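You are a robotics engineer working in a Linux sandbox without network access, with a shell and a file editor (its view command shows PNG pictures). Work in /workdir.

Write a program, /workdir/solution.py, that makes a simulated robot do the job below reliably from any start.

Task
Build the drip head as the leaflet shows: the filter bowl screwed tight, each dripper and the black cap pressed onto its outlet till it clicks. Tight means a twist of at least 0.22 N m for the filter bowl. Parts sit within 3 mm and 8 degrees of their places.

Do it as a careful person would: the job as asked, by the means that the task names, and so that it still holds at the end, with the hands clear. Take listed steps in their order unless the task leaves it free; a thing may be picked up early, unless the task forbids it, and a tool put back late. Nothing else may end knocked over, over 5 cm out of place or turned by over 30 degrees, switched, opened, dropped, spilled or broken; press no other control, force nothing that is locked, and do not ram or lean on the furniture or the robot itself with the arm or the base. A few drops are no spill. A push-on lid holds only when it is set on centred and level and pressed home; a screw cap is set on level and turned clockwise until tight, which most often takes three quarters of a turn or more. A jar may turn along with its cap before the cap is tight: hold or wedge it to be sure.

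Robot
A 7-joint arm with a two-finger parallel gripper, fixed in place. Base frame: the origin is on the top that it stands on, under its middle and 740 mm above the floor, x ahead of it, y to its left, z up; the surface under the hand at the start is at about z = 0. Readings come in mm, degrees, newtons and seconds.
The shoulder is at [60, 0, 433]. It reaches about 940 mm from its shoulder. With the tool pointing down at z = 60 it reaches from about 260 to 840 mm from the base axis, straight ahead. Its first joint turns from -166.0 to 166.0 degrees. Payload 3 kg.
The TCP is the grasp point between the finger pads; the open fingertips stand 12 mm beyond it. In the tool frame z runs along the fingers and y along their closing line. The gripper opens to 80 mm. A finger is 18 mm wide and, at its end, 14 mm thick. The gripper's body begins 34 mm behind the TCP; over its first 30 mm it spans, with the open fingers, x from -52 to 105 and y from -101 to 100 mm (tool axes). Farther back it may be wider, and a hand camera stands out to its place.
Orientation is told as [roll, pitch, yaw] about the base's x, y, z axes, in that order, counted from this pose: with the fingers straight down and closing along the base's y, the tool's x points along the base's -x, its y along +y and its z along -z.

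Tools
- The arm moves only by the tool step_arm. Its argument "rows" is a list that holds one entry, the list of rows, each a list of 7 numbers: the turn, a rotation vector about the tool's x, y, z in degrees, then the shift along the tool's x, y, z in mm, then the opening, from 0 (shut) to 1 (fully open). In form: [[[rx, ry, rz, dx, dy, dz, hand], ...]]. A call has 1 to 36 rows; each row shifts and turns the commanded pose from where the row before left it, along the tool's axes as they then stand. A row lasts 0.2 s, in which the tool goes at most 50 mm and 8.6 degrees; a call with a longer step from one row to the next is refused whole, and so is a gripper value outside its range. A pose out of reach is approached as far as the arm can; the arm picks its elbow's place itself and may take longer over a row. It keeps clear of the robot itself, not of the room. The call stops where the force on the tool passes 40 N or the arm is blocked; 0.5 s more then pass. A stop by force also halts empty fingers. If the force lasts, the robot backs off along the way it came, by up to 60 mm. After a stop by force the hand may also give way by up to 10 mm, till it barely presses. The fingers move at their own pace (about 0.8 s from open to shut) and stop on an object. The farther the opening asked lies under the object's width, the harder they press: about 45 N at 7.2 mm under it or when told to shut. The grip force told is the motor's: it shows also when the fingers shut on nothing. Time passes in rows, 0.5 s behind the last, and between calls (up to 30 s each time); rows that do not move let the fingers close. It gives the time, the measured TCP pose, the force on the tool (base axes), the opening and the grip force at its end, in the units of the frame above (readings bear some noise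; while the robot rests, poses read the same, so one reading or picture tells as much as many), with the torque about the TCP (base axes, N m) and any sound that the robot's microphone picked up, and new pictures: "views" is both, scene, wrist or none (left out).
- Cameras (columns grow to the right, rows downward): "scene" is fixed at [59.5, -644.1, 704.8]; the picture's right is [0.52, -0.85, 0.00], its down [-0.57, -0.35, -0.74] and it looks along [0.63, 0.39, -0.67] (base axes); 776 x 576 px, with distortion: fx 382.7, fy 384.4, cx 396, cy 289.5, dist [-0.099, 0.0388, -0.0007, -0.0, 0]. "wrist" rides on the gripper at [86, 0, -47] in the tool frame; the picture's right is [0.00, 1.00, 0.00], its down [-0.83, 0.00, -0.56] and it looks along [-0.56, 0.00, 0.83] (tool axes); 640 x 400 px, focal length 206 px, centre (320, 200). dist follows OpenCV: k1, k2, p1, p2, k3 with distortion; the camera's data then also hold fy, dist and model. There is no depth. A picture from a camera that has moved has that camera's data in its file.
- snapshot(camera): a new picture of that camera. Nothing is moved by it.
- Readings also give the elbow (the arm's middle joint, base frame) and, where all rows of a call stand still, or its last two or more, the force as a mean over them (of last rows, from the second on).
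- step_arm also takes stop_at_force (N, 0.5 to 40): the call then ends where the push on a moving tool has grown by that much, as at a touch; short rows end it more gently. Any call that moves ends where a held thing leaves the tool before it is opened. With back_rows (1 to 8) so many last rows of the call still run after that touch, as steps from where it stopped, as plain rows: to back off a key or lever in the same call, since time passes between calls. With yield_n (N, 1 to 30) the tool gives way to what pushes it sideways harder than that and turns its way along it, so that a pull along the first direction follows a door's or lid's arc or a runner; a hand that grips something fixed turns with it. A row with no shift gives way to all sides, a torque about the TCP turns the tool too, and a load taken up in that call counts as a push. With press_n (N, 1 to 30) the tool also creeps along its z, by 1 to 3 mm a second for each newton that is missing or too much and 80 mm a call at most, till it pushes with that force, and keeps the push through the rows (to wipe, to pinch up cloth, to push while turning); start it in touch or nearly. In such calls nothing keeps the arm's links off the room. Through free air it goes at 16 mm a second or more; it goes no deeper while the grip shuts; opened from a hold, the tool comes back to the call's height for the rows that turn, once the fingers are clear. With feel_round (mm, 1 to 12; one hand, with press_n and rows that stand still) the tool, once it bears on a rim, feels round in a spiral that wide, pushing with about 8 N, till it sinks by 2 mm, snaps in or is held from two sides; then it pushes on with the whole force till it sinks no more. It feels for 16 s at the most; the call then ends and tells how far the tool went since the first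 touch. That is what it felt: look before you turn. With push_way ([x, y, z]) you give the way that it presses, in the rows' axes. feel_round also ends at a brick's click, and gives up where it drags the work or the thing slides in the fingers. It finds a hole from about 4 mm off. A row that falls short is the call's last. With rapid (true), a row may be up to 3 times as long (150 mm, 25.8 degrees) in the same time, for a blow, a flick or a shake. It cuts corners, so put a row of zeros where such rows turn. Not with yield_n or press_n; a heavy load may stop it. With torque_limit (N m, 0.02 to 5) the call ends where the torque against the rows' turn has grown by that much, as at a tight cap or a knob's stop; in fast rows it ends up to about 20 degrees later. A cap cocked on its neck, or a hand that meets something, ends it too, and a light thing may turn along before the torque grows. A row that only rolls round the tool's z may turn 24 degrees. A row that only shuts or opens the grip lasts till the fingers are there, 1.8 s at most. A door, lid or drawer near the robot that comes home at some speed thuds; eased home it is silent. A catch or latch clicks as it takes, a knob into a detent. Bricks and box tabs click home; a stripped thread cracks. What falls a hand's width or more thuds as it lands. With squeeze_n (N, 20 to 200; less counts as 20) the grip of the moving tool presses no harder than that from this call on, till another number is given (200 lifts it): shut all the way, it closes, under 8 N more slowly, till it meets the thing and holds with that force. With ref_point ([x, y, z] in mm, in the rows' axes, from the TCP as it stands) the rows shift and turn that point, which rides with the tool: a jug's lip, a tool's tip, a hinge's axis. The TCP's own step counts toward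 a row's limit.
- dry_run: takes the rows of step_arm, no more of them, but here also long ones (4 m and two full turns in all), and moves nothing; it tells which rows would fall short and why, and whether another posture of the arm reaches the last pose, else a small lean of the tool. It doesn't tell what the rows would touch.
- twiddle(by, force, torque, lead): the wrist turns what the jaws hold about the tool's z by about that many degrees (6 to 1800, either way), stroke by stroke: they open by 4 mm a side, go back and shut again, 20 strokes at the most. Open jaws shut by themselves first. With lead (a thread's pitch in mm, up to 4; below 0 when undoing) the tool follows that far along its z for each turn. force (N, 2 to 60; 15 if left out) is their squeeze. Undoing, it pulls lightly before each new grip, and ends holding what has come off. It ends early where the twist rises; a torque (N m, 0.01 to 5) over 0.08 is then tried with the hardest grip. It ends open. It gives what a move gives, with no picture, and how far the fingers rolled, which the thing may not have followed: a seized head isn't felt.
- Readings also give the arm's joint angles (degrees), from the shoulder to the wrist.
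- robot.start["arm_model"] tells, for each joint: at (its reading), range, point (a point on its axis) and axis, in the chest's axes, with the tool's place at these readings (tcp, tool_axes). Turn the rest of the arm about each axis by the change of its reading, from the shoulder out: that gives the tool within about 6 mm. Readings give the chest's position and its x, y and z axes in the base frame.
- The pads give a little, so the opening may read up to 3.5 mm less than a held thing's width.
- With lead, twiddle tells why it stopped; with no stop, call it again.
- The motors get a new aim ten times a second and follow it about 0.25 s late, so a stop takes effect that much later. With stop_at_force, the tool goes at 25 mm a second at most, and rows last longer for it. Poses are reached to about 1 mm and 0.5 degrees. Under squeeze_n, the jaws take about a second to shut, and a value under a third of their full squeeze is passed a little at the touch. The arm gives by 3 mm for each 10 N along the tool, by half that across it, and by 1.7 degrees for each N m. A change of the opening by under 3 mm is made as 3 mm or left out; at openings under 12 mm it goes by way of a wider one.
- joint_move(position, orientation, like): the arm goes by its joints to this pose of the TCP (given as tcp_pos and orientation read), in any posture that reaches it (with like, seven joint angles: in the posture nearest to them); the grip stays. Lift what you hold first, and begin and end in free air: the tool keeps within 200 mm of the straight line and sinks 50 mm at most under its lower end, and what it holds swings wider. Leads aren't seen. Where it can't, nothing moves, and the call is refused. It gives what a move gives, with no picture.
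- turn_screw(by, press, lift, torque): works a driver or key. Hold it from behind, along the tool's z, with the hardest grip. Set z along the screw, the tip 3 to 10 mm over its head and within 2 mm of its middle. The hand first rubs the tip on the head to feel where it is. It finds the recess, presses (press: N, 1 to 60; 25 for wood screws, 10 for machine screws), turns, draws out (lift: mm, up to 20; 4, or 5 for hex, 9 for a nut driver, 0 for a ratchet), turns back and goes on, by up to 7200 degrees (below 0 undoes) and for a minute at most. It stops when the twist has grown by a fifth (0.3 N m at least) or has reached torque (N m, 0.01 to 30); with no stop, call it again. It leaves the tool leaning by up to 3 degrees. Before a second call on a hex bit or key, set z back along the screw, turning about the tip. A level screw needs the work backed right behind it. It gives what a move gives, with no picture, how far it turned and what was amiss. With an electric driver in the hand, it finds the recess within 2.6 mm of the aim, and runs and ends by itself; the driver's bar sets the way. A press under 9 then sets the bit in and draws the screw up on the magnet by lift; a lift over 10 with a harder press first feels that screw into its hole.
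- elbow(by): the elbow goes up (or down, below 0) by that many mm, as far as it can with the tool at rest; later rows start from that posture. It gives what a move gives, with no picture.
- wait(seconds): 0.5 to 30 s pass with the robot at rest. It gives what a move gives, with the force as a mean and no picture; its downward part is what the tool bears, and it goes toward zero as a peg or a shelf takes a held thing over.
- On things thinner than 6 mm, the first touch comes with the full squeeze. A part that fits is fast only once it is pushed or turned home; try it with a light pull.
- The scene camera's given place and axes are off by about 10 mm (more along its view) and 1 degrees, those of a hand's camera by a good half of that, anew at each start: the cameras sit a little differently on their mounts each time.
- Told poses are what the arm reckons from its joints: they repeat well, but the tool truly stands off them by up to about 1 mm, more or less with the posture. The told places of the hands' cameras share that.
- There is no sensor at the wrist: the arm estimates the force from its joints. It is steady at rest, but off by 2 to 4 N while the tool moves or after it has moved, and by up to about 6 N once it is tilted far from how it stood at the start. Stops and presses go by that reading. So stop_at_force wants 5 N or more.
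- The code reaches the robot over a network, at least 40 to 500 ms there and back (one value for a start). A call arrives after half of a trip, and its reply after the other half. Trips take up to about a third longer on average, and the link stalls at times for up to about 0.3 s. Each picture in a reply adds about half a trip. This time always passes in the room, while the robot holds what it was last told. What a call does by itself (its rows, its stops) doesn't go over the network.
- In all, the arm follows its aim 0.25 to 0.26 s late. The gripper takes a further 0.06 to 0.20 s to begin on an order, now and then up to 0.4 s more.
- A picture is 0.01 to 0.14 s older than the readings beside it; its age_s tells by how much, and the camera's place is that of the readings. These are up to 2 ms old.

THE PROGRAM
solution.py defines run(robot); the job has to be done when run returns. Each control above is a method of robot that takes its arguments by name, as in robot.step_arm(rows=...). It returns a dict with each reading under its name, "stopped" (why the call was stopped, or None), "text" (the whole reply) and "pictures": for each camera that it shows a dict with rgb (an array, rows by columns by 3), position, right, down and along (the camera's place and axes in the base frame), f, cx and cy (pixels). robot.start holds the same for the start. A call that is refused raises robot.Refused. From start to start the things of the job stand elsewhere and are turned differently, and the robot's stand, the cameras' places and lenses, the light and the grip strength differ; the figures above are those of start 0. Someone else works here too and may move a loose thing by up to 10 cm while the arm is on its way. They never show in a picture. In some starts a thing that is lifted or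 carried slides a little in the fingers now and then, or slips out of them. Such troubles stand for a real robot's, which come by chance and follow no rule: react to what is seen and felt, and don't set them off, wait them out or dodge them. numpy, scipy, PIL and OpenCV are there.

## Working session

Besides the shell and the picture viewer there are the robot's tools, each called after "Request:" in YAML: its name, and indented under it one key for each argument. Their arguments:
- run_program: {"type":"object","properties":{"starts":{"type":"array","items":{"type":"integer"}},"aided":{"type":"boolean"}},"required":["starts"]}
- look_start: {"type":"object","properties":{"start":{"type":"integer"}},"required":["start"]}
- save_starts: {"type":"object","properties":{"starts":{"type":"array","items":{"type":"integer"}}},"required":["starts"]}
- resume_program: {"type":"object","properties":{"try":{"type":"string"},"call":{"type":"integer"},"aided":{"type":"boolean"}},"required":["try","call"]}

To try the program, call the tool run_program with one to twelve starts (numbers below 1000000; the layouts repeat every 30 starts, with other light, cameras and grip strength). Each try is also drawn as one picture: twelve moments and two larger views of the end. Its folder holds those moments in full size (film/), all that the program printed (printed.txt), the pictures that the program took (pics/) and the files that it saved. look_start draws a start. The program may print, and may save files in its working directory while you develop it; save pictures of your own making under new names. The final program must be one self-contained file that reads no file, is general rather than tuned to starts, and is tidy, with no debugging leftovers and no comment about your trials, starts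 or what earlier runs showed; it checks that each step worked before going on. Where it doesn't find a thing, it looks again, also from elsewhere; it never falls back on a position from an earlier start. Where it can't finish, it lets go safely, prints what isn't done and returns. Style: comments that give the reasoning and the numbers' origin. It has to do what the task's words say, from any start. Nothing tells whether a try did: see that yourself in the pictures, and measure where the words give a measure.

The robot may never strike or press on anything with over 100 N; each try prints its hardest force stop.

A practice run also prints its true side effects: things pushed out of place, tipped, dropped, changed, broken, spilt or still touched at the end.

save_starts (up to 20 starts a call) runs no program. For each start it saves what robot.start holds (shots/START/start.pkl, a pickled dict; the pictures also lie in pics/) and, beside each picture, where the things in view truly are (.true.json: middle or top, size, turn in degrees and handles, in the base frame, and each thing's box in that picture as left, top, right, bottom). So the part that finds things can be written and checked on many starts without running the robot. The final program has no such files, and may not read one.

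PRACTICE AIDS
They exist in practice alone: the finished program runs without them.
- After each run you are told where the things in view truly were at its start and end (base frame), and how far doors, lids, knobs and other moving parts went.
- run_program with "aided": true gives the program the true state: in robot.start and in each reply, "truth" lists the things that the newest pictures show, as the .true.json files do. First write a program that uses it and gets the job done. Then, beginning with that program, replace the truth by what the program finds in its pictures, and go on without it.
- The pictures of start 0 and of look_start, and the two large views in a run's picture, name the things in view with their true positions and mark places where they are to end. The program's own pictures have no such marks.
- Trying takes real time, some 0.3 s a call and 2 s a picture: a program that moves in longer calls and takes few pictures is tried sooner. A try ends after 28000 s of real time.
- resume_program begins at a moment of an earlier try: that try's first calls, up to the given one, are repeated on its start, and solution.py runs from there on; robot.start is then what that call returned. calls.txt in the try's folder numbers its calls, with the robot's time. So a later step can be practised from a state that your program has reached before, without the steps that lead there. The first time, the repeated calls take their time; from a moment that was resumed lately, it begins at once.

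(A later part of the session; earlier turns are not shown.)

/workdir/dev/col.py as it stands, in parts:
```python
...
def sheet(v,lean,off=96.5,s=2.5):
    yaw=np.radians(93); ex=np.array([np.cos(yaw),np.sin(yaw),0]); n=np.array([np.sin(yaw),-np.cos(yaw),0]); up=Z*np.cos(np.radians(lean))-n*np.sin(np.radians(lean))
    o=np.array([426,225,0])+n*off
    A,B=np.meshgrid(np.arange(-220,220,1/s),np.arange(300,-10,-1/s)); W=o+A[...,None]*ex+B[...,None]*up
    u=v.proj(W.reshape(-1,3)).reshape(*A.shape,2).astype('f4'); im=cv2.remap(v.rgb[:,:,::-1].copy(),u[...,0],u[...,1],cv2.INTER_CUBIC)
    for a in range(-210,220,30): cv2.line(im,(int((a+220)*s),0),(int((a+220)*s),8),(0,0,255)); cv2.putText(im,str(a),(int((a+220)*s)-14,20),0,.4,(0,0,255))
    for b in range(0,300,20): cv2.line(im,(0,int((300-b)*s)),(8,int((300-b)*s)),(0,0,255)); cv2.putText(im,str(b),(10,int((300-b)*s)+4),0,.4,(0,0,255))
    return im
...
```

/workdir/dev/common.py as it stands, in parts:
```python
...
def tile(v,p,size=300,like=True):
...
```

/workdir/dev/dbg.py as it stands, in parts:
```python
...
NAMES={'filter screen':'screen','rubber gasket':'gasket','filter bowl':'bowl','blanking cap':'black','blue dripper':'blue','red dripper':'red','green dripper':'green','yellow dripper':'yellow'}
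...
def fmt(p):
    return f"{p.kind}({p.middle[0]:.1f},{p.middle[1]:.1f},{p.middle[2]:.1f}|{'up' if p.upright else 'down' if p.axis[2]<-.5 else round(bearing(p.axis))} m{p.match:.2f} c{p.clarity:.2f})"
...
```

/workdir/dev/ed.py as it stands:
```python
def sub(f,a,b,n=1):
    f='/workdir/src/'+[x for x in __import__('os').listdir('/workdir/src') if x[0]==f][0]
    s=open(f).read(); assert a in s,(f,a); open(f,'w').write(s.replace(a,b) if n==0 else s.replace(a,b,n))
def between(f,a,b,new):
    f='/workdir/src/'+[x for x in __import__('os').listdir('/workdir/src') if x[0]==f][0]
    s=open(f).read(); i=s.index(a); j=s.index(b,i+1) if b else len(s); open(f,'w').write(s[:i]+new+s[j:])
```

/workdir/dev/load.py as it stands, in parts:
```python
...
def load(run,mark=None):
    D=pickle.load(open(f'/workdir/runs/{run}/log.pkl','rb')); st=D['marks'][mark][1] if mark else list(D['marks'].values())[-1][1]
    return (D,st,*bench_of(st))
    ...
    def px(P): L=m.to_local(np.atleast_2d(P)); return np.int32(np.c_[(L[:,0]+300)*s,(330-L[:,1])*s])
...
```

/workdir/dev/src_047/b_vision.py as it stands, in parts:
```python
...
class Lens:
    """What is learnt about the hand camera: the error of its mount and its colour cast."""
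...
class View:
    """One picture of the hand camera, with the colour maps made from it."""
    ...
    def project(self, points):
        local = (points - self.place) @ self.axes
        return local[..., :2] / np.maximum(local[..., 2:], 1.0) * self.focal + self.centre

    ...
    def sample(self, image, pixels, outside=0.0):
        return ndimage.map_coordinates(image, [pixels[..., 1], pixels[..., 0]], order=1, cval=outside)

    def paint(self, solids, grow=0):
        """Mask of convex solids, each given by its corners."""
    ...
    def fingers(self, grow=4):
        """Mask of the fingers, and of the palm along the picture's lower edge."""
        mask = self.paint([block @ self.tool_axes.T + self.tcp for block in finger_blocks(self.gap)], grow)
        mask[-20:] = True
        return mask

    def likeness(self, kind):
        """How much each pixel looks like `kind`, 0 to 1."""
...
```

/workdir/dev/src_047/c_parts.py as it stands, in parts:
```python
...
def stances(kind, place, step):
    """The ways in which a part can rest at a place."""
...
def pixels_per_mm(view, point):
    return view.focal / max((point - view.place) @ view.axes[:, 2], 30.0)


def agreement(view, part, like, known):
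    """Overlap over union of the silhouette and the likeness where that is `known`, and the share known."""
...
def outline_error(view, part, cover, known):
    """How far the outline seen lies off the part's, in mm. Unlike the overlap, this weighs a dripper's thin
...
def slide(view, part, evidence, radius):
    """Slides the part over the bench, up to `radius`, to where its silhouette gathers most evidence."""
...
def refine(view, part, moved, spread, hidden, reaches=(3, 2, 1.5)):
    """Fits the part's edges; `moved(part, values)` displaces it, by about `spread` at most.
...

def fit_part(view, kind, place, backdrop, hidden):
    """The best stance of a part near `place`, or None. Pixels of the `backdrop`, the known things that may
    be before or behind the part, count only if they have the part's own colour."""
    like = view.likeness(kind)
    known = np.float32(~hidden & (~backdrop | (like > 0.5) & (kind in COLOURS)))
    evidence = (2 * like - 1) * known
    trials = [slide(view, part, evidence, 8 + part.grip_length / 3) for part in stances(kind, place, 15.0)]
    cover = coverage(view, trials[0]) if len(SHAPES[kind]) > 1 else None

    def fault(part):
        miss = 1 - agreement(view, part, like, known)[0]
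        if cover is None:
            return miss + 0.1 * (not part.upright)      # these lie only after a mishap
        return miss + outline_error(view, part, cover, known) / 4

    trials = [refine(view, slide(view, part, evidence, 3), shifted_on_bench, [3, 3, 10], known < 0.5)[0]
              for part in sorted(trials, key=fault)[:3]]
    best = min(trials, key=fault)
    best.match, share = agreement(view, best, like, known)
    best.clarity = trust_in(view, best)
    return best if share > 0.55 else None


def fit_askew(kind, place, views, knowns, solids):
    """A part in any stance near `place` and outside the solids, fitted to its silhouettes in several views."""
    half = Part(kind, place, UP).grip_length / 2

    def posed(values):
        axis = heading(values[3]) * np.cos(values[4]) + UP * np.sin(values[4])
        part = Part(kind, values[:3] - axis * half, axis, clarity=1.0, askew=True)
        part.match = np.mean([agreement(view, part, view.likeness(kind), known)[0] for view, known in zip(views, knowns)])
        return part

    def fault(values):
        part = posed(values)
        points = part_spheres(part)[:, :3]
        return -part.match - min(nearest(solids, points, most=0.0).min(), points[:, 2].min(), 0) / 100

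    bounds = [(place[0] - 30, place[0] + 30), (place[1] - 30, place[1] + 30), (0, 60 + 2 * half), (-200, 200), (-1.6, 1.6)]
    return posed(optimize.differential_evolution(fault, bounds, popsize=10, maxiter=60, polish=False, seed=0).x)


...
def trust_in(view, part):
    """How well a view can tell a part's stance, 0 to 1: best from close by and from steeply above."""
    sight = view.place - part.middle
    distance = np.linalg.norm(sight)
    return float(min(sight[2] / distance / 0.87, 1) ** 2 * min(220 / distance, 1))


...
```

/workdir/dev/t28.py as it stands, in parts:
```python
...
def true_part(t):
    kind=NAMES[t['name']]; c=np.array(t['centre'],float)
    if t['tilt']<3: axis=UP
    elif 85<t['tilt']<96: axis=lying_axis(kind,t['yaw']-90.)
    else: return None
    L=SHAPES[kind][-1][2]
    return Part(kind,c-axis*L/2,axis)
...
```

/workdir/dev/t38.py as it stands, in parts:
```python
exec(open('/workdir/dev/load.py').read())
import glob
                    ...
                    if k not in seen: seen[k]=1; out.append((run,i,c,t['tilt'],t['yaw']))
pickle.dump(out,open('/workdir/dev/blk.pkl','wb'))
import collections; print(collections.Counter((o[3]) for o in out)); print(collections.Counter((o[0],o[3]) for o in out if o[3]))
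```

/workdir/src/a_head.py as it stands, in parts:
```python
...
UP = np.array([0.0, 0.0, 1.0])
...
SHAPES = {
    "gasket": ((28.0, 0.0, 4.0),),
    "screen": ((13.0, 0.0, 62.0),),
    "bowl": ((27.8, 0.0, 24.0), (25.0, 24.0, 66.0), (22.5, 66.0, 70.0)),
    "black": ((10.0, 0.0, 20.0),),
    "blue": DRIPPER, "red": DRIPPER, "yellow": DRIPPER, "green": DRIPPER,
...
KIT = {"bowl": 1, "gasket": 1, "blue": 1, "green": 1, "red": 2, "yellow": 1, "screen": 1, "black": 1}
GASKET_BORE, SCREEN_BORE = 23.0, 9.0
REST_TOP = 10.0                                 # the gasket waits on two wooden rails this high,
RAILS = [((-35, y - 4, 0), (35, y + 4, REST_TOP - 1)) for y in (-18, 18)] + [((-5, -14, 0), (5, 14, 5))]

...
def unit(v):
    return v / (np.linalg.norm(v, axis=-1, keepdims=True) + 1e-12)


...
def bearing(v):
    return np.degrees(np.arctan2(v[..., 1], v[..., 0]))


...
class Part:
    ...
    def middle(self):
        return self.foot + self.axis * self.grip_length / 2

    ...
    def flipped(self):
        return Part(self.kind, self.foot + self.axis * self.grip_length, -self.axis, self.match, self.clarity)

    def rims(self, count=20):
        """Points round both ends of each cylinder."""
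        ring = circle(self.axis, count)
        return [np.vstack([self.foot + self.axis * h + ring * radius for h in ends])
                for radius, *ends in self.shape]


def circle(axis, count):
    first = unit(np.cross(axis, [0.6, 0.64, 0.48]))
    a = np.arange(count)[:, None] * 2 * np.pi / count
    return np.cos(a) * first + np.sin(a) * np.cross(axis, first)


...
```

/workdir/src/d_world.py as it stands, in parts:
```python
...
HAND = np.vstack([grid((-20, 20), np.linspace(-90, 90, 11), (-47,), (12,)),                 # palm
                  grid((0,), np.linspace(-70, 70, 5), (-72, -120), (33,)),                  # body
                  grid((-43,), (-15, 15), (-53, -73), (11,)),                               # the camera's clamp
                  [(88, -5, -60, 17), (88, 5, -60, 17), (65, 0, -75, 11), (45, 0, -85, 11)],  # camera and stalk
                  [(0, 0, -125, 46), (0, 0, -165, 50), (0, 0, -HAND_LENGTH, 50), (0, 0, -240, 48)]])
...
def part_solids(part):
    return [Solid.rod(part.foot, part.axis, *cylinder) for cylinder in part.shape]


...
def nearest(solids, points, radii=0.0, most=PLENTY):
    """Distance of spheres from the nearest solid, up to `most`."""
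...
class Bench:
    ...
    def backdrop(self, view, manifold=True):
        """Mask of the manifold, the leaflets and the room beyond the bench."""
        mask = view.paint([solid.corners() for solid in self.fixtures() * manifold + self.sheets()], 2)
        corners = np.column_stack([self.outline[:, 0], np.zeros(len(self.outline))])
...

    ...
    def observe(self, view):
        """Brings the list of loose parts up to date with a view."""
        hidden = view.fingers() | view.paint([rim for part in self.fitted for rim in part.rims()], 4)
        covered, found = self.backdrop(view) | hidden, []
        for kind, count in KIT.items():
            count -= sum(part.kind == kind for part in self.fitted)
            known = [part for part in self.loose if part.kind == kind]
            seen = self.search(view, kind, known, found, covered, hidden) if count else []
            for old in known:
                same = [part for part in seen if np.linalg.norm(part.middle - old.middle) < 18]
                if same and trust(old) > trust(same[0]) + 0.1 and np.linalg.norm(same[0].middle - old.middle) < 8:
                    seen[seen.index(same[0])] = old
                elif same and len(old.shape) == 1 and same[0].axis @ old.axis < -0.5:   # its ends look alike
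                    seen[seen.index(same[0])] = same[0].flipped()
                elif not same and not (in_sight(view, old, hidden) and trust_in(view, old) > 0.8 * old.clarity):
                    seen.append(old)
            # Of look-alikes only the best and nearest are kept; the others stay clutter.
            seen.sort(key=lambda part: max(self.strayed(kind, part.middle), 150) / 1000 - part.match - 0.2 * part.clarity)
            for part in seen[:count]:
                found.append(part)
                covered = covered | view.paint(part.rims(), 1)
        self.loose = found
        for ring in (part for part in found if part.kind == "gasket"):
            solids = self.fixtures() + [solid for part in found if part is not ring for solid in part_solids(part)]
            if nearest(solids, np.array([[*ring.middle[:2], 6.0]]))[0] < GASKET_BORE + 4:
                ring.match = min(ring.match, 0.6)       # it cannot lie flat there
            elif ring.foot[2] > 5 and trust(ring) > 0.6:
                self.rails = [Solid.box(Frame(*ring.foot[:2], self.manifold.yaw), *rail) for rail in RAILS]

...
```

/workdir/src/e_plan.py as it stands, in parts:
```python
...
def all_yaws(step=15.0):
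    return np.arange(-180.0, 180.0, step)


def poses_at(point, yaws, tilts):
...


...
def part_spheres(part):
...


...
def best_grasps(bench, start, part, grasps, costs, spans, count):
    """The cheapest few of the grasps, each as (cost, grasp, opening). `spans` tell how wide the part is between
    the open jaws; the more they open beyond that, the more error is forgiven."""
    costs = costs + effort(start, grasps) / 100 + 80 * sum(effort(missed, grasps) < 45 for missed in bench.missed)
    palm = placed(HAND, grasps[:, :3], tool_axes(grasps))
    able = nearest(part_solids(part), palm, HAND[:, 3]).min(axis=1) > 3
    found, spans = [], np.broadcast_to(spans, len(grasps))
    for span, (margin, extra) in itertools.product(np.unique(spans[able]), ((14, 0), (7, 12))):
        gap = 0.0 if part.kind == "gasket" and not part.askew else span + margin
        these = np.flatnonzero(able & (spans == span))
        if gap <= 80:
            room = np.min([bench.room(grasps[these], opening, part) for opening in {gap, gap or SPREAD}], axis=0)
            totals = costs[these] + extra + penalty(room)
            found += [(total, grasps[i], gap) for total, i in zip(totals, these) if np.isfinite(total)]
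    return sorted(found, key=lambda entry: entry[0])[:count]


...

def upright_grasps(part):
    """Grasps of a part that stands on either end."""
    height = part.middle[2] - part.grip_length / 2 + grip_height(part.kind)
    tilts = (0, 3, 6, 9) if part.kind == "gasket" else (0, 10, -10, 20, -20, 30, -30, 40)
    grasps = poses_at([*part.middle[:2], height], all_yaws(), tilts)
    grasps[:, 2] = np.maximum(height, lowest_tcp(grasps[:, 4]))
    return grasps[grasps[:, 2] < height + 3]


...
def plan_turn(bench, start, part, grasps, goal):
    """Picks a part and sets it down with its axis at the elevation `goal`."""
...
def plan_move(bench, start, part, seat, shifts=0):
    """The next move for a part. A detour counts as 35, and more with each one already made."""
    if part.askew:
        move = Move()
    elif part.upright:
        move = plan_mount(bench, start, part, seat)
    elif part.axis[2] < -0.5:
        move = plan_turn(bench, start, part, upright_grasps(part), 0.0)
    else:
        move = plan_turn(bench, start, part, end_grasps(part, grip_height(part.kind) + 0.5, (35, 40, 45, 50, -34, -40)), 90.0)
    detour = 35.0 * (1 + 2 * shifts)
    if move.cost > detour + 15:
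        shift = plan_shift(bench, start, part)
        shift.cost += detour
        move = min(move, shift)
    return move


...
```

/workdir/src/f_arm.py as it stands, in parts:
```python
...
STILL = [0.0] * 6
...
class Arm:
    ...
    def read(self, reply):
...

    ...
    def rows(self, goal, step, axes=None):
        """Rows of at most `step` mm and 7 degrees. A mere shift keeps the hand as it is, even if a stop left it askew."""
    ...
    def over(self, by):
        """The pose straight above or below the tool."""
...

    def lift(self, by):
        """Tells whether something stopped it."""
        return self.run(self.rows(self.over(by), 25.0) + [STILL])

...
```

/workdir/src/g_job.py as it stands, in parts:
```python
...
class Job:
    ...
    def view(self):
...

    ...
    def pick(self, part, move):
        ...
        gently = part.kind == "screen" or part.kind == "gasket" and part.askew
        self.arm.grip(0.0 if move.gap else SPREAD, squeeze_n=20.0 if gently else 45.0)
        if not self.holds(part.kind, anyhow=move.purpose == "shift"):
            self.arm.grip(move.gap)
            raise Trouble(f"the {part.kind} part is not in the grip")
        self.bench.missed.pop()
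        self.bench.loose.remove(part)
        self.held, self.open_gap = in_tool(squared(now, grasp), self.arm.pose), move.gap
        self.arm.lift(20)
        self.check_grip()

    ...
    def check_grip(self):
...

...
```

```bash
cd /workdir && cat > dev/t39.py <<'E'
exec(open('/workdir/dev/load.py').read())
O=pickle.load(open('/workdir/dev/blk.pkl','rb')); L=[o for o in O if o[3]]; U=[o for o in O if not o[3]][::5]
keep=[]; last=None
for run,i,c,tilt,yaw in sorted(L+U,key=lambda o:o[0]):
    if run!=last: D,st,b,lens=load(run,'step0'); last=run
    e=D['log'][i]; keep.append((run,i,c,tilt,yaw,e['pic'],e['gap'],lens.mount,lens.gains))
pickle.dump(keep,open('/workdir/dev/blk2.pkl','wb'))
T=[]
for run,i,c,tilt,yaw,pic,gap,m,g in [k for k in keep if k[3]][:24]+[k for k in keep if not k[3]][::6][:16]:
    lens=Lens(); lens.mount,lens.gains=m,g; v=View(pic,gap,lens); px=v.project(c); h=22*pixels_per_mm(v,c); s=80/h
    a=cv2.warpAffine(np.ascontiguousarray(v.raw[...,::-1]),np.float32([[s,0,80-s*px[0]],[0,s,80-s*px[1]]]),(160,160),flags=cv2.INTER_CUBIC)
    a=np.uint8(255*(a/255.)**.55); cv2.putText(a,f'{tilt} {pixels_per_mm(v,c):.1f}',(2,12),0,.4,(255,0,255)); T.append(a)
sheet(T,8)
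E
OMP_NUM_THREADS=1 python3 dev/t39.py; grep -n "black" src/b_vision.py
```

```text
92:                if kind == "black":
339:        order.append(tinted if saturation > 0.3 else "black")
```

View /workdir/dev/a.png

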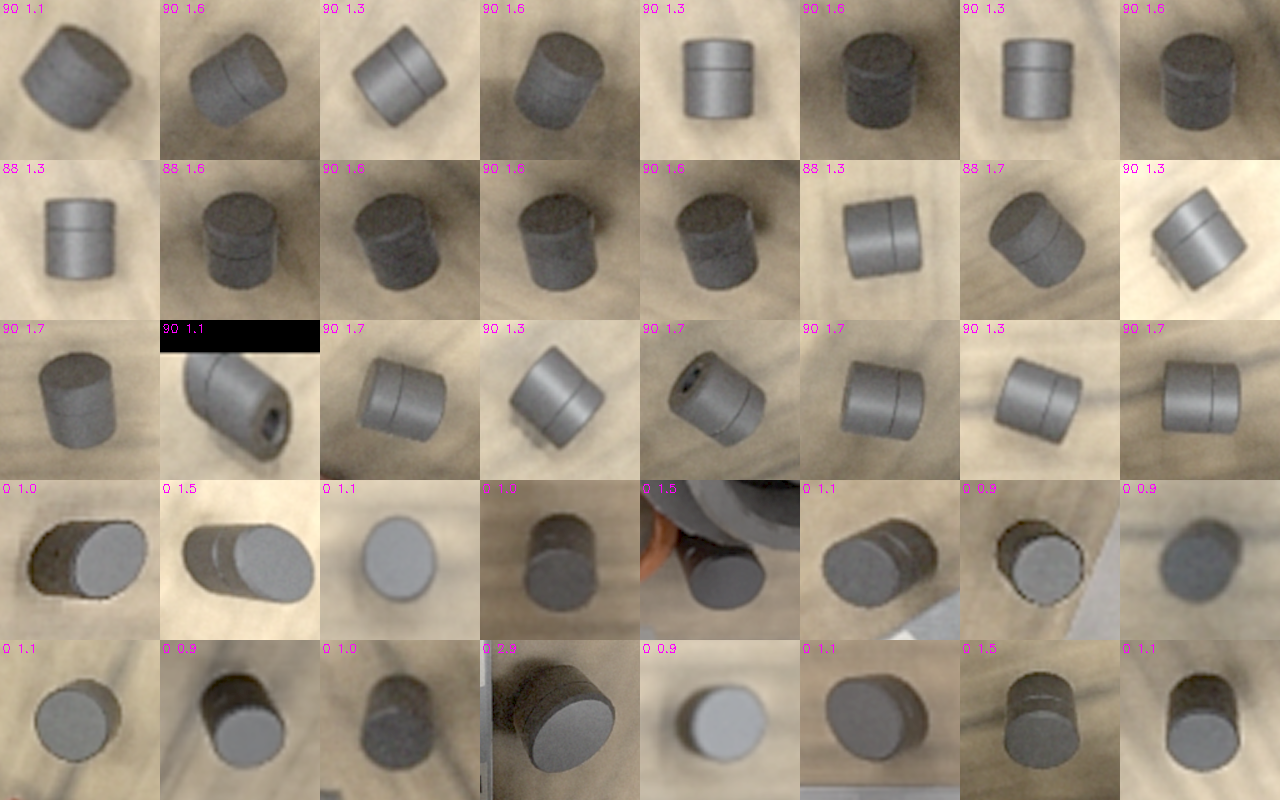

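```bash
cd /workdir && sed -n 1,175p src/b_vision.py
```

```text
# ------------------------------------------------------------------------------------------------ vision

def ramp(value, middle, width):
    return np.clip((value - middle) / width + 0.5, 0, 1)


class Lens:
    """What is learnt about the hand camera: the error of its mount and its colour cast."""

    def __init__(self):
        self.mount = np.zeros(6)    # turn (degrees) and shift, in the camera's axes
        self.gains = np.ones(3)


class View:
    """One picture of the hand camera, with the colour maps made from it."""

    def __init__(self, picture, gap, lens):
        told = np.column_stack([picture["right"], picture["down"], picture["along"]])
        self.told_axes = Rotation.from_matrix(told).as_matrix()
        self.told_place = np.array(picture["position"], float)
        self.tool_axes = self.told_axes @ CAMERA_AXES.T
        self.tcp = self.told_place - self.tool_axes @ CAMERA_PLACE
        self.focal = picture["f"]
        self.centre = np.array([picture["cx"], picture["cy"]]) - 0.5
        self.raw, self.gap, self.lens = picture["rgb"], gap, lens
        self.size = self.raw.shape[:2]
        self.develop()

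    def develop(self):
        """Applies what is known about the lens by now."""
        self.set_mount(self.lens.mount)
        self.rgb = cv2.GaussianBlur(self.raw.astype(np.float32), (0, 0), 0.7) * np.float32(self.lens.gains)
        self.hue, _, self.value = cv2.split(cv2.cvtColor(self.rgb, cv2.COLOR_RGB2HSV))
        self.chroma = self.value - self.rgb.min(axis=2)
        self.saturation = self.chroma / (self.value + 6)    # the 6 keeps grain in the dark from counting
        self.light = self.rgb.mean(axis=2)
        self.warmth = self.rgb[..., 0] - self.rgb[..., 2]
        self.maps = {}

    def set_mount(self, mount):
        self.axes = self.told_axes @ Rotation.from_rotvec(mount[:3], degrees=True).as_matrix()
        self.place = self.told_place + self.told_axes @ mount[3:]

    def project(self, points):
        local = (points - self.place) @ self.axes
        return local[..., :2] / np.maximum(local[..., 2:], 1.0) * self.focal + self.centre

    def at_height(self, pixel, z):
        """Where a pixel's ray meets the level z; None if it looks over the horizon."""
        ray = self.axes @ np.append((np.asarray(pixel) - self.centre) / self.focal, 1.0)
        return self.place + ray * (z - self.place[2]) / ray[2] if ray[2] < -0.1 else None

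    def sample(self, image, pixels, outside=0.0):
        return ndimage.map_coordinates(image, [pixels[..., 1], pixels[..., 0]], order=1, cval=outside)

    def paint(self, solids, grow=0):
        """Mask of convex solids, each given by its corners."""
        mask = np.zeros(self.size, np.uint8)
        for corners in solids:
            ahead = (corners - self.place) @ self.axes[:, 2] > 5
            if ahead.sum() > 2:
                hull = cv2.convexHull(np.int32(np.round(self.project(corners[ahead]) * 8)))
                cv2.fillConvexPoly(mask, hull, 1, shift=3)
        return cv2.dilate(mask, np.ones((2 * grow + 1,) * 2, np.uint8)) > 0

    def fingers(self, grow=4):
        """Mask of the fingers, and of the palm along the picture's lower edge."""
        mask = self.paint([block @ self.tool_axes.T + self.tcp for block in finger_blocks(self.gap)], grow)
        mask[-20:] = True
        return mask

    def likeness(self, kind):
        """How much each pixel looks like `kind`, 0 to 1."""
        if kind not in self.maps:
            if kind in COLOURS:
                hue, width, least = COLOURS[kind]
                least = np.interp(abs(self.hue - WOOD_HUE), (6, 12), (0.6, least))     # or wood would pass
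                like = ramp(-abs(wrap(self.hue - hue)), -width, 6) * ramp(self.saturation, least, 0.16)
            elif kind == "wood":
                like = (ramp(-abs(self.hue - WOOD_HUE), -16, 6) * ramp(self.saturation, 0.15, 0.08)
                        * ramp(-self.saturation, -0.58, 0.08))
            elif kind == "paper":
                like = ramp(-self.saturation, -0.13, 0.08) * ramp(self.light, 75, 60)
            else:
                # The sides of cap and screen mirror the wood's colour, but are darker or paler than it.
                wood = self.likeness("wood") + 1e-3
                shade, tint = (image * cv2.blur(wood, (131, 131)) / (cv2.blur(wood * image, (131, 131)) + 1e-6)
                               for image in (self.light, self.warmth / (self.value + 15)))
                if kind == "black":
                    like = np.maximum(ramp(-tint, -0.5, 0.2) * ramp(-shade, -1.1, 0.2), ramp(-shade, -0.45, 0.14))
                else:
                    like = np.maximum(ramp(-tint, -0.7, 0.2), ramp(-shade, -0.62, 0.16))
                like *= ramp(-tint, -1.1, 0.2) * ramp(self.warmth / (self.value + 15), -0.24, 0.08)
            self.maps[kind] = like.astype(np.float32)
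        return self.maps[kind]


def edge_line(start, end, count, outward):
    """An edge is rows of [point, tangent, a direction that leads out of the thing]."""
    start, end = np.array(start, float), np.array(end, float)
    points = np.linspace(start, end, count + 2)[1:-1]
    return np.hstack([points, np.tile([*unit(end - start), *outward], (count, 1))])


def edge_ring(centre, axis, radius, count):
    ring = circle(axis, count)
    return np.hstack([centre + ring * radius, np.cross(axis, ring), ring])


def cylinder_outline(foot, axis, cylinder, eye, count):
    """The edges of a cylinder that make its silhouette as seen from `eye`."""
    radius, low, high = cylinder
    edges = []
    for height, face in ((low, -axis), (high, axis)):
        rim = edge_ring(foot + axis * height, axis, radius, count)
        sight = eye - rim[:, :3]
        rim = rim[((sight * rim[:, 6:]).sum(axis=1) > 0) != (sight @ face > 0)]
        rim[:, 6:] += face
        edges.append(rim)
    across = eye - foot - axis * ((eye - foot) @ axis)
    cosine = radius / max(np.linalg.norm(across), 1e-6)
    if cosine < 1:
        for side in (-1, 1):
            normal = unit(across) * cosine + side * np.cross(axis, unit(across)) * np.sqrt(1 - cosine ** 2)
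            line = foot + normal * radius
            edges.append(edge_line(line + axis * low, line + axis * high, count // 3, normal))
    return np.vstack(edges)


def find_edges(view, image, edges, reach, least, hidden):
    """Seeks each edge point across its edge, up to `reach` pixels, where `image` falls going outward.
    Returns which were found, their normals in the picture and the pixels where they were found."""
    pixels = view.project(edges[:, :3])
    tangent = view.project(edges[:, :3] + 0.1 * edges[:, 3:6]) - pixels
    outward = view.project(edges[:, :3] + 0.1 * edges[:, 6:]) - pixels
    normal = unit(tangent[:, ::-1] * [1, -1])
    normal *= np.sign((normal * outward).sum(axis=1))[:, None]
    steps = np.arange(-reach - 1, reach + 1.01, 0.25)
    profile = view.sample(image, pixels[:, None] + normal[:, None] * steps[:, None], np.nan)
    fall, steps = np.nan_to_num(profile[:, :-8] - profile[:, 8:]), steps[4:-4]
    best = np.argmax(fall * np.exp(-0.5 * (steps / reach) ** 2), axis=1)
    peak = fall[np.arange(len(best)), best]
    weight = np.maximum(fall - 0.6 * peak[:, None], 0) * (abs(steps - steps[best][:, None]) < 2.1)
    targets = pixels + normal * ((weight * steps).sum(axis=1) / (weight.sum(axis=1) + 1e-9))[:, None]
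    found = (peak > least) & (best > 0) & (best < len(steps) - 1)
    found &= (view.sample(hidden.astype(np.float32), pixels, 1.0) < 0.5)
    return found, normal, targets


def settle(values, misfit, prior, spread, scale):
    """One robust Gauss-Newton round: `misfit(values)` gives pixels, of which `scale` still count as good."""
    errors = misfit(values)
    slopes = np.column_stack([(misfit(values + 1e-3 * e) - errors) / 1e-3 for e in np.eye(len(values))])
    stiffness = np.diag(1.0 / np.square(spread))
    step = np.zeros(len(values))
    for _ in range(8):
        weight = 1 / (1 + ((errors + slopes @ step) / scale) ** 2)
        step = -np.linalg.solve(slopes.T @ (slopes * weight[:, None]) + stiffness,
                                slopes.T @ (weight * errors) + stiffness @ (values - prior))
    return values + step, errors + slopes @ step


def moved_edges(edges, frame):
    return np.hstack([frame.to_base(edges[:, :3]), edges[:, 3:6] @ frame.axes.T, edges[:, 6:] @ frame.axes.T])


def manifold_edges(view, frame, rough):
    """The manifold's edges that the camera can see, in its own frame, each with the map that shows it."""
    eye = frame.to_local(view.place)
    (x0, y0, _), (x1, y1, top) = PLATE
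    plate = []
    for start, end, outward in (((x0, y0), (x1, y0), (0, -1, 0)), ((x0, y1), (x1, y1), (0, 1, 0)),
```

```bash
cd /workdir && cat > dev/t40.py <<'E'
exec(open('/workdir/dev/load.py').read())
def cap_marks(view, cap):
    sight = unit(view.place - cap.middle)
    spokes, facing = circle(cap.axis, 36), cap.axis @ sight
    def shades(points):
        return np.log(view.sample(view.light, view.project(points)) + 15)
    side = shades(cap.foot + cap.axis * np.arange(2, 19)[:, None, None] + spokes * 10)
    weights = np.maximum(spokes @ sight - 0.35, 1e-6)
    face = shades(cap.foot + cap.axis * 20 * (facing > 0) + spokes * np.arange(1, 9)[:, None, None])
    w=weights.sum()/7; f=max(abs(facing)-.35,0)
    blotchy = (side.std(axis=0) @ weights/7 + face[4:].std()*f)/(w+f)
    prof = side @ weights/7
    dip = prof[:-4]/2+prof[4:]/2-prof[2:-2]   # h=4..16
    hole = (face[4:].mean()-face[:2].mean())
    return blotchy, dip, hole, facing
K=pickle.load(open('/workdir/dev/blk2.pkl','rb'))
for run,i,c,tilt,yaw,pic,gap,m,g in [k for k in K if k[3]]+[k for k in K if not k[3]][::2]:
    lens=Lens(); lens.mount,lens.gains=m,g; v=View(pic,gap,lens); like=v.likeness('black'); known=np.float32(~v.fingers()); ev=(2*like-1)*known
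    R=[]
    for p in stances('black',c,15.):
        p,share=refine(v,slide(v,p,ev,4),shifted_on_bench,[3,3,10],known<.5); R.append((p,agreement(v,p,like,known)[0],share,*cap_marks(v,p)))
    f=lambda r:(1-r[1])+2*r[3]+.3*(1-r[2])
    L=min(R[1:],key=f); U=R[0]
    print(tilt,f'z{unit(v.place-c)[2]:.2f} s{pixels_per_mm(v,c):.1f} U {U[1]:.2f} {U[2]:.2f} {U[3]:.3f} hole{U[5]:.2f}| L {L[1]:.2f} {L[2]:.2f} {L[3]:.3f} d={f(U)-f(L):.2f}',*((round(bearing(L[0].axis)),np.int32(L[4]*100)[2:-2],f'hole {L[5]:.2f} {L[6]:.2f}') if tilt else ()))
E
OMP_NUM_THREADS=1 python3 dev/t40.py
```

```text
90 z0.86 s1.1 U 0.79 0.75 0.160 hole-0.05| L 0.82 0.97 0.083 d=0.25 70 [ 1  2  0 -1  0  0  0  0  0] hole 0.08 -0.47
90 z0.76 s1.6 U 0.72 0.65 0.140 hole0.02| L 0.86 1.00 0.040 d=0.45 68 [ 0  5  2 -2 -1  0  0  0  0] hole -0.01 -0.42
90 z1.00 s1.3 U 0.86 0.78 0.227 hole-0.29| L 0.85 1.00 0.039 d=0.44 69 [-1  9  6 -4 -3  0  0  0  0] hole -0.03 -0.01
90 z0.76 s1.6 U 0.81 0.62 0.139 hole0.04| L 0.88 0.92 0.108 d=0.22 69 [ 0  1  0 -1  0  0 -1  0  1] hole -0.02 -0.62
90 z1.00 s1.3 U 0.86 0.78 0.251 hole-0.32| L 0.86 1.00 0.035 d=0.49 60 [-1 10  4 -6 -1  0  0  0  0] hole -0.03 -0.00
90 z0.76 s1.6 U 0.81 0.63 0.100 hole0.04| L 0.84 0.78 0.061 d=0.15 60 [ 0  1  1 -1  0  0  0  0  0] hole 0.00 -0.65
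90 z1.00 s1.3 U 0.85 0.72 0.244 hole-0.32| L 0.86 1.00 0.043 d=0.50 60 [-1 12  6 -5 -3  0  0  0  0] hole -0.04 0.00
90 z0.76 s1.6 U 0.79 0.77 0.112 hole0.04| L 0.82 0.75 0.081 d=0.09 55 [0 0 0 0 0 0 0 0 0] hole -0.03 -0.66
88 z1.00 s1.3 U 0.84 0.75 0.222 hole-0.27| L 0.87 1.00 0.034 d=0.48 61 [-2  8  6 -4 -3  0  0 -1 -1] hole -0.03 0.00
88 z0.76 s1.6 U 0.81 0.75 0.088 hole0.08| L 0.84 0.75 0.083 d=0.03 64 [ 0  4  2 -1 -1  0  0  0  0] hole -0.03 -0.65
90 z0.76 s1.6 U 0.82 0.75 0.141 hole0.12| L 0.86 0.90 0.072 d=0.22 54 [0 1 0 0 0 0 0 0 0] hole -0.01 -0.64
90 z0.76 s1.6 U 0.81 0.78 0.156 hole-0.03| L 0.85 0.88 0.093 d=0.20 31 [0 0 0 0 0 0 0 0 0] hole 0.02 -0.65
90 z0.76 s1.6 U 0.81 0.68 0.178 hole0.00| L 0.82 0.75 0.120 d=0.14 39 [ 2  2  0 -1 -1  0  0  0  0] hole -0.00 -0.64
88 z1.00 s1.3 U 0.85 0.81 0.230 hole-0.35| L 0.83 1.00 0.037 d=0.42 8 [ 0  0  0  0 -4 -3  8  8 -4] hole -0.01 -0.02
88 z0.79 s1.7 U 0.74 0.52 0.162 hole0.07| L 0.86 0.98 0.042 d=0.49 10 [ 0  0  0  0 -2  0  4  3 -2] hole -0.02 0.48
90 z1.00 s1.3 U 0.81 0.77 0.295 hole-0.05| L 0.86 1.00 0.032 d=0.65 8 [ 0  0  0  0 -2 -4  5  7 -2] hole -0.02 -0.00
90 z0.79 s1.7 U 0.84 0.83 0.114 hole-0.06| L 0.84 0.92 0.058 d=0.13 10 [ 0  0  0  0  0 -1  0  1  1] hole -0.01 0.61
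90 z0.85 s1.1 U 0.90 0.80 0.555 hole-0.50| L 0.80 0.62 0.221 d=0.51 110 [ 0  0 -4 -6 -4  1  4  0 -1] hole 0.07 0.03
90 z0.78 s1.7 U 0.72 0.68 0.209 hole0.03| L 0.86 0.95 0.044 d=0.55 28 [ 0  0  0  0 -4 -1  9  5 -5] hole 0.02 0.20
90 z1.00 s1.3 U 0.86 0.69 0.322 hole-0.19| L 0.88 1.00 0.033 d=0.69 18 [-2  7  6 -3 -4  0  0  0  0] hole -0.01 -0.02
90 z0.79 s1.7 U 0.72 0.60 0.178 hole0.09| L 0.86 0.95 0.051 d=0.50 21 [-1  7  5 -4 -3  0  0  0  0] hole 0.34 0.41
90 z0.79 s1.7 U 0.72 0.63 0.225 hole0.07| L 0.87 1.00 0.049 d=0.61 20 [-1 11  6 -6 -3  0  0  0  0] hole 0.07 0.13
90 z1.00 s1.3 U 0.84 0.78 0.264 hole-0.32| L 0.85 1.00 0.035 d=0.53 70 [-1  8  5 -3 -3  0  0  0  0] hole -0.07 -0.01
90 z0.79 s1.7 U 0.66 0.63 0.249 hole0.12| L 0.81 1.00 0.048 d=0.66 71 [-1  9  4 -5 -2  0  0  0  0] hole 0.08 0.07
90 z0.79 s1.7 U 0.68 0.52 0.222 hole0.15| L 0.84 1.00 0.060 d=0.63 72 [-1 12  6 -6 -3  0  0  0  0] hole 0.47 0.21
0 z0.83 s1.0 U 0.69 1.00 0.049 hole-0.01| L 0.72 0.58 0.084 d=-0.16
0 z0.78 s1.1 U 0.79 0.83 0.077 hole0.03| L 0.77 0.87 0.124 d=-0.10
0 z0.97 s1.1 U 0.84 1.00 0.032 hole-0.02| L 0.73 0.80 0.075 d=-0.25
0 z0.75 s1.5 U 0.82 0.75 0.100 hole0.03| L 0.82 0.67 0.154 d=-0.13
0 z0.88 s1.0 U 0.71 0.90 0.087 hole-0.03| L 0.73 0.68 0.054 d=0.01
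0 z0.91 s1.1 U 0.88 0.67 0.679 hole0.06| L 0.75 0.30 0.066 d=0.98
0 z1.00 s1.1 U 0.91 1.00 0.034 hole-0.02| L 0.77 0.82 0.055 d=-0.24
0 z0.79 s0.9 U 0.79 1.00 0.105 hole0.06| L 0.82 0.92 0.123 d=-0.03
0 z0.86 s2.6 U 0.88 0.57 0.311 hole-0.08| L 0.87 0.65 0.233 d=0.17
0 z0.83 s1.0 U 0.87 1.00 0.054 hole0.01| L 0.84 0.93 0.078 d=-0.10
0 z0.87 s0.9 U 0.72 1.00 0.056 hole-0.00| L 0.74 0.70 0.094 d=-0.15
0 z0.91 s1.3 U 0.80 1.00 0.030 hole-0.00| L 0.76 0.53 0.091 d=-0.30
0 z0.74 s1.5 U 0.64 0.70 0.204 hole-0.05| L 0.65 0.72 0.316 d=-0.21
0 z0.80 s0.9 U 0.75 0.87 0.069 hole0.01| L 0.75 0.62 0.104 d=-0.14
0 z0.92 s1.2 U 0.85 0.97 0.020 hole-0.02| L 0.75 0.82 0.076 d=-0.25
0 z0.77 s1.1 U 0.79 0.95 0.083 hole-0.01| L 0.78 0.82 0.114 d=-0.11
0 z0.85 s1.3 U 0.79 0.82 0.049 hole0.00| L 0.73 0.53 0.070 d=-0.19
0 z0.95 s1.0 U 0.79 1.00 0.035 hole0.01| L 0.75 0.67 0.074 d=-0.21
0 z0.93 s0.9 U 0.79 1.00 0.031 hole0.00| L 0.76 0.72 0.094 d=-0.25
0 z0.90 s0.8 U 0.63 0.95 0.080 hole-0.03| L 0.61 0.88 0.120 d=-0.13
0 z0.88 s0.9 U 0.80 1.00 0.045 hole0.00| L 0.73 0.98 0.113 d=-0.22
0 z0.93 s0.9 U 0.77 1.00 0.061 hole0.01| L 0.70 0.77 0.056 d=-0.13
0 z0.97 s1.3 U 0.83 1.00 0.011 hole-0.01| L 0.73 0.78 0.109 d=-0.35
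0 z0.83 s0.9 U 0.76 1.00 0.062 hole0.01| L 0.72 0.70 0.086 d=-0.18
0 z0.96 s1.1 U 0.83 1.00 0.025 hole-0.01| L 0.73 0.78 0.058 d=-0.23
0 z0.80 s1.0 U 0.83 0.72 0.080 hole0.02| L 0.82 0.67 0.098 d=-0.06
0 z0.86 s1.0 U 0.61 0.60 0.137 hole0.04| L 0.58 0.73 0.124 d=0.04
0 z0.83 s0.9 U 0.80 1.00 0.060 hole-0.01| L 0.76 0.93 0.144 d=-0.23
0 z0.86 s0.9 U 0.75 1.00 0.052 hole-0.01| L 0.76 0.62 0.090 d=-0.18
0 z0.87 s0.9 U 0.76 1.00 0.051 hole-0.01| L 0.71 0.76 0.089 d=-0.20
0 z0.84 s1.0 U 0.86 1.00 0.083 hole0.00| L 0.82 0.78 0.103 d=-0.14
0 z0.86 s2.3 U 0.85 0.72 0.034 hole-0.01| L 0.81 0.55 0.111 d=-0.25
0 z0.96 s2.2 U 0.88 0.97 0.014 hole-0.01| L 0.75 0.55 0.112 d=-0.45
0 z0.83 s2.9 U 0.74 0.72 0.140 hole0.02| L 0.73 0.65 0.214 d=-0.18
0 z0.85 s1.3 U 0.80 0.82 0.053 hole0.02| L 0.74 0.50 0.067 d=-0.19
0 z0.93 s1.5 U 0.85 0.78 0.015 hole-0.00| L 0.79 0.75 0.043 d=-0.12
0 z0.96 s0.9 U 0.87 1.00 0.023 hole-0.01| L 0.76 0.73 0.088 d=-0.33
0 z0.91 s1.9 U 0.75 1.00 0.037 hole0.00| L 0.69 0.48 0.116 d=-0.37
0 z0.88 s0.9 U 0.80 1.00 0.049 hole-0.01| L 0.75 0.70 0.084 d=-0.21
0 z0.91 s1.1 U 0.84 1.00 0.030 hole-0.00| L 0.78 0.70 0.083 d=-0.26
0 z0.87 s1.2 U 0.83 0.95 0.041 hole0.00| L 0.78 0.77 0.109 d=-0.24
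0 z0.81 s0.9 U 0.77 1.00 0.068 hole0.01| L 0.74 0.97 0.116 d=-0.14
0 z0.78 s1.5 U 0.82 0.87 0.077 hole-0.01| L 0.80 0.82 0.098 d=-0.08
0 z0.95 s0.9 U 0.87 1.00 0.030 hole-0.02| L 0.77 0.90 0.112 d=-0.30
0 z0.91 s1.5 U 0.78 1.00 0.032 hole-0.00| L 0.76 0.55 0.100 d=-0.28
0 z0.83 s1.1 U 0.74 1.00 0.070 hole0.01| L 0.71 0.60 0.096 d=-0.20
```

```bash
cd /workdir && cat > dev/e1.py <<'E'
exec(open('/workdir/dev/ed.py').read())
sub('c','def fit_part(','''def cap_marks(view, cap):
    """The black cap is as long as it is wide, so its shading has to tell how it lies. Gives how far that is from
    being even on the face and along the side, and whether the seam shows at the height where it belongs."""
    sight, spokes = unit(view.place - cap.middle), circle(cap.axis, 36)
    rings, facing = np.arange(2.0, 19.0)[:, None, None], cap.axis @ sight
    side, face, seams = (np.log(view.sample(view.light, view.project(cap.foot + cap.axis * height + spokes * radius)) + 15)
                         for height, radius in ((rings, 10), (20 * (facing > 0), rings[3:7]), (np.reshape([SEAM, 20 - SEAM], (2, 1, 1)), 10)))
    weights = np.maximum([*(spokes @ sight - 0.35), 7 * (abs(facing) - 0.35)], 1e-6)
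    return np.average([*side.std(axis=0), face.std()], weights=weights), (seams[1] - seams[0]) @ weights[:-1] > 0


def fit_part(''')
between('c','    def fault(part):\n        miss = 1 - agreement','def fit_askew','''    def fault(part):
        match, share = agreement(view, part, like, known)
        if cover is not None:
            return outline_error(view, part, cover, known) / 4 - match
        uneven = cap_marks(view, part)[0] if kind == "black" and plain_view else 0.0
        return 2 * uneven + 0.1 * (not part.upright) - match       # these lie only after a mishap

    trials = [refine(view, slide(view, part, evidence, 3), shifted_on_bench, [3, 3, 10], known < 0.5)[0]
              for part in sorted(trials, key=fault)[:3]]
    best = min(trials, key=fault)
    if kind == "black" and not best.upright and not cap_marks(view, best)[1]:
        best = best.flipped()
    best.match, share = agreement(view, best, like, known)
    best.clarity = trust_in(view, best)
    return best if share > 0.55 else None


''')
sub('c','        match, share = agreement(view, part, like, known)\n        if cover','        match = agreement(view, part, like, known)[0]\n        if cover')
sub('c','''if len(SHAPES[kind]) > 1 else None
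''','''if len(SHAPES[kind]) > 1 else None
    plain_view = trust_in(view, trials[0]) > 0.8 and agreement(view, trials[0], like, known)[1] > 0.9
''')
sub('a','GASKET_BORE, SCREEN_BORE = 23.0, 9.0\n','GASKET_BORE, SCREEN_BORE = 23.0, 9.0\nSEAM = 12.6                                     # a dark line runs round the cap this far from its foot\n')
sub('d','''                elif same and len(old.shape) == 1 and same[0].axis @ old.axis < -0.5:   # its ends look alike
                    seen[seen.index(same[0])] = same[0].flipped()
''','''                elif same and same[0].axis @ old.axis < -0.5 and (kind == "screen" or kind == "black" and same[0].upright):
                    seen[seen.index(same[0])] = same[0].flipped()       # its ends look alike
''')
sub('e','''def upright_grasps(part):''','''def upright_grasps(part, tilts=(0, 10, -10, 20, -20, 30, -30, 40)):''')
sub('e','''    tilts = (0, 3, 6, 9) if part.kind == "gasket" else (0, 10, -10, 20, -20, 30, -30, 40)
    grasps = poses_at([*part.middle[:2], height], all_yaws(), tilts)
''','''    grasps = poses_at([*part.middle[:2], height], all_yaws(), (0, 3, 6, 9) if part.kind == "gasket" else tilts)
''')
sub('e','plan_turn(bench, start, part, upright_grasps(part), 0.0)','plan_turn(bench, start, part, upright_grasps(part, (50, 40, -30)), 0.0)')
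sub('e','''    able = nearest(part_solids(part), palm, HAND[:, 3]).min(axis=1) > 3
''','''    neighbours = [solid for other in bench.loose if other is not part for solid in part_solids(other)]
    way_up = part_spheres(part)[:, :3] + UP * np.array([15, 30])[:, None, None]
    able = (nearest(part_solids(part), palm, HAND[:, 3]).min(axis=1) > 3) & (nearest(neighbours, way_up).min() > -1)
''')
sub('f','''    def lift(self, by):
        """Tells whether something stopped it."""
        return self.run(self.rows(self.over(by), 25.0) + [STILL])''','''    def lift(self, by, step=25.0):
        """Tells whether something stopped it."""
        return self.run(self.rows(self.over(by), step) + [STILL])''')
sub('g','''        self.arm.lift(20)
        self.check_grip()''','''        self.arm.lift(20, 8.0)
        self.check_grip()''')
E
python3 dev/e1.py; cat > dev/t41.py <<'E'
exec(open('/workdir/dev/load.py').read())
O=pickle.load(open('/workdir/dev/blk.pkl','rb')); last=None; n=0
for run,i,c,tilt,yaw in O[int(sys.argv[1])::2]:
    if run!=last: D,st,b,lens=load(run,'step0'); last=run
    e=D['log'][i]; v=View(e['pic'],e['gap'],lens)
    others=v.paint([r for t in e['truth'] if t['name'] in NAMES and 'blank' not in t['name'] for r in true_part(t).rims()],1)
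    p=fit_part(v,'black',c,b.backdrop(v)|v.fingers()|others,v.fingers()); n+=p is not None
    if tilt or (p and not p.upright): print(run,i,tilt,p and fmt(p),round(pixels_per_mm(v,c),1))
print(n)
E
export OMP_NUM_THREADS=1; python3 dev/t41.py 0 > /tmp/a & python3 dev/t41.py 1 > /tmp/b; wait; cat /tmp/a /tmp/b | sort -k1,1 -k2,2n
```

```text
045_start55 32 0 black(348.6,617.9,10.0|-145 m0.87 c0.98) 2.6
047_start50 39 0 black(398.2,657.2,10.0|108 m0.76 c0.89) 1.1
048_start42 72 90 black(729.7,194.6,10.0|-110 m0.82 c0.84) 1.1
048_start42 73 90 black(729.5,194.5,10.0|-112 m0.86 c0.77) 1.6
048_start42 74 90 black(730.4,194.7,10.0|-111 m0.85 c1.00) 1.3
048_start42 75 90 black(729.9,195.4,10.0|up m0.81 c0.76) 1.6
048_start42 82 90 black(700.4,165.7,10.0|-120 m0.86 c1.00) 1.3
048_start42 83 90 black(698.8,165.9,10.0|up m0.82 c0.76) 1.6
048_start42 86 90 black(693.7,166.7,10.0|-120 m0.86 c1.00) 1.3
048_start42 87 90 black(694.0,166.1,10.0|up m0.79 c0.76) 1.6
048_start42 132 88 black(698.1,164.9,10.0|-119 m0.87 c1.00) 1.3
048_start42 133 88 black(697.2,164.3,10.0|up m0.81 c0.77) 1.6
048_start42 135 90 black(692.4,165.5,10.0|up m0.82 c0.77) 1.6
048_start42 137 90 black(701.1,166.5,10.0|up m0.81 c0.76) 1.6
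048_start42 139 90 black(697.3,167.5,10.0|up m0.81 c0.77) 1.6
048_start44 72 0 black(630.9,177.0,10.0|-19 m0.78 c1.00) 1.2
048_start45 51 88 black(772.4,280.4,10.0|8 m0.83 c1.00) 1.3
048_start45 52 88 black(772.4,280.6,10.0|10 m0.86 c0.82) 1.7
048_start45 53 90 black(769.0,274.6,10.0|8 m0.86 c1.00) 1.3
048_start45 54 90 black(768.5,274.4,10.0|10 m0.84 c0.82) 1.7
048_start45 55 90 black(699.0,338.3,10.0|up m0.90 c0.78) 1.1
048_start45 56 90 black(699.3,338.0,10.0|28 m0.86 c0.81) 1.7
048_start45 58 90 black(663.5,434.7,10.0|-162 m0.88 c1.00) 1.3
048_start45 59 90 black(663.5,434.6,10.0|-159 m0.86 c0.82) 1.7
048_start45 61 90 black(663.8,435.1,10.0|-161 m0.87 c0.82) 1.7
048_start45 64 90 black(624.7,319.5,10.0|-110 m0.85 c1.00) 1.3
048_start45 65 90 black(626.2,319.1,10.0|-109 m0.81 c0.83) 1.7
048_start45 73 90 black(630.5,317.5,10.0|-108 m0.84 c0.83) 1.7
238
239
```

```bash
cd /workdir && cat > dev/t42.py <<'E'
exec(open('/workdir/dev/load.py').read())
T=[]
for run,i in (('045_start55',32),('047_start50',39),('048_start44',72)):
    D,st,b,lens=load(run,'step0'); e=D['log'][i]; v=View(e['pic'],e['gap'],lens)
    p=[true_part(t) for t in e['truth'] if 'blank' in t['name']][0]; T.append(tile(v,p,280))
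sheet(T,3)
E
python3 dev/t42.py
```

```text
(no output)
```

View /workdir/dev/a.png

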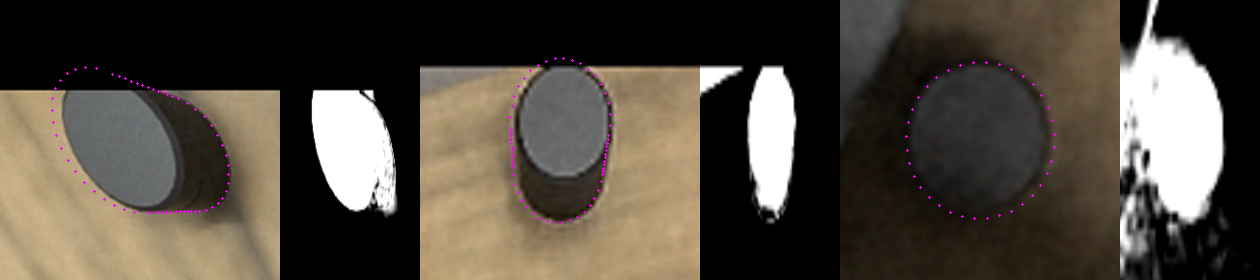

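```bash
cd /workdir && cat > dev/e1.py <<'E'
exec(open('/workdir/dev/ed.py').read())
between('c','def cap_marks','def fit_part(','''def cap_marks(view, cap):
    """The black cap is as long as it is wide, so its shading has to tell how it lies. Gives how uneven that
    is on the face and along the side, and whether the seam is nearer to the top than to the foot."""
    sight, spokes = unit(view.place - cap.middle), circle(cap.axis, 36)

    def shades(heights, radii):
        points = cap.foot + cap.axis * np.reshape(heights, (-1, 1, 1)) + spokes * np.reshape(radii, (-1, 1, 1))
        return np.log(view.sample(view.light, view.project(points)) + 15)

    side, face = shades(range(2, 19), 10), shades(20 * (cap.axis @ sight > 0), range(5, 9))
    face = (face[:, :18] + face[:, 18:]) / 2        # the slope of a shadow cancels between opposite points
    shown = np.maximum([*(spokes @ sight - 0.35), 7 * (abs(cap.axis @ sight) - 0.35)], 1e-6)
    low, high = shades([20 - SEAM, SEAM], 10) @ shown[:-1]
    return np.average([*side.std(axis=0), face.std()], weights=shown), high < low


''')
sub('c','like, known)[1] > 0.9\n','like, known)[1] > 0.995\n')
E
python3 dev/e1.py; export OMP_NUM_THREADS=1; python3 dev/t41.py 0 > /tmp/a & python3 dev/t41.py 1 > /tmp/b; wait; cat /tmp/a /tmp/b | sort -k1,1 -k2,2n | grep -v "c0.7"
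```

```text
048_start42 72 90 black(729.8,194.0,10.0|up m0.79 c0.85) 1.1
048_start42 74 90 black(730.4,194.7,10.0|-111 m0.85 c1.00) 1.3
048_start42 82 90 black(700.4,165.7,10.0|-120 m0.86 c1.00) 1.3
048_start42 86 90 black(693.7,166.7,10.0|-120 m0.86 c1.00) 1.3
048_start42 132 88 black(698.1,164.9,10.0|-119 m0.87 c1.00) 1.3
048_start45 51 88 black(772.4,280.4,10.0|8 m0.83 c1.00) 1.3
048_start45 52 88 black(772.4,280.6,10.0|10 m0.86 c0.82) 1.7
048_start45 53 90 black(769.0,274.6,10.0|8 m0.86 c1.00) 1.3
048_start45 54 90 black(768.5,274.4,10.0|8 m0.84 c0.82) 1.7
048_start45 56 90 black(699.3,338.0,10.0|28 m0.86 c0.81) 1.7
048_start45 58 90 black(663.5,434.7,10.0|-162 m0.88 c1.00) 1.3
048_start45 59 90 black(663.5,434.6,10.0|-159 m0.86 c0.82) 1.7
048_start45 61 90 black(663.8,435.1,10.0|-160 m0.87 c0.82) 1.7
048_start45 64 90 black(624.7,319.5,10.0|-110 m0.85 c1.00) 1.3
048_start45 65 90 black(626.2,319.1,10.0|-109 m0.81 c0.83) 1.7
048_start45 73 90 black(630.5,317.5,10.0|-108 m0.84 c0.83) 1.7
238
239
```

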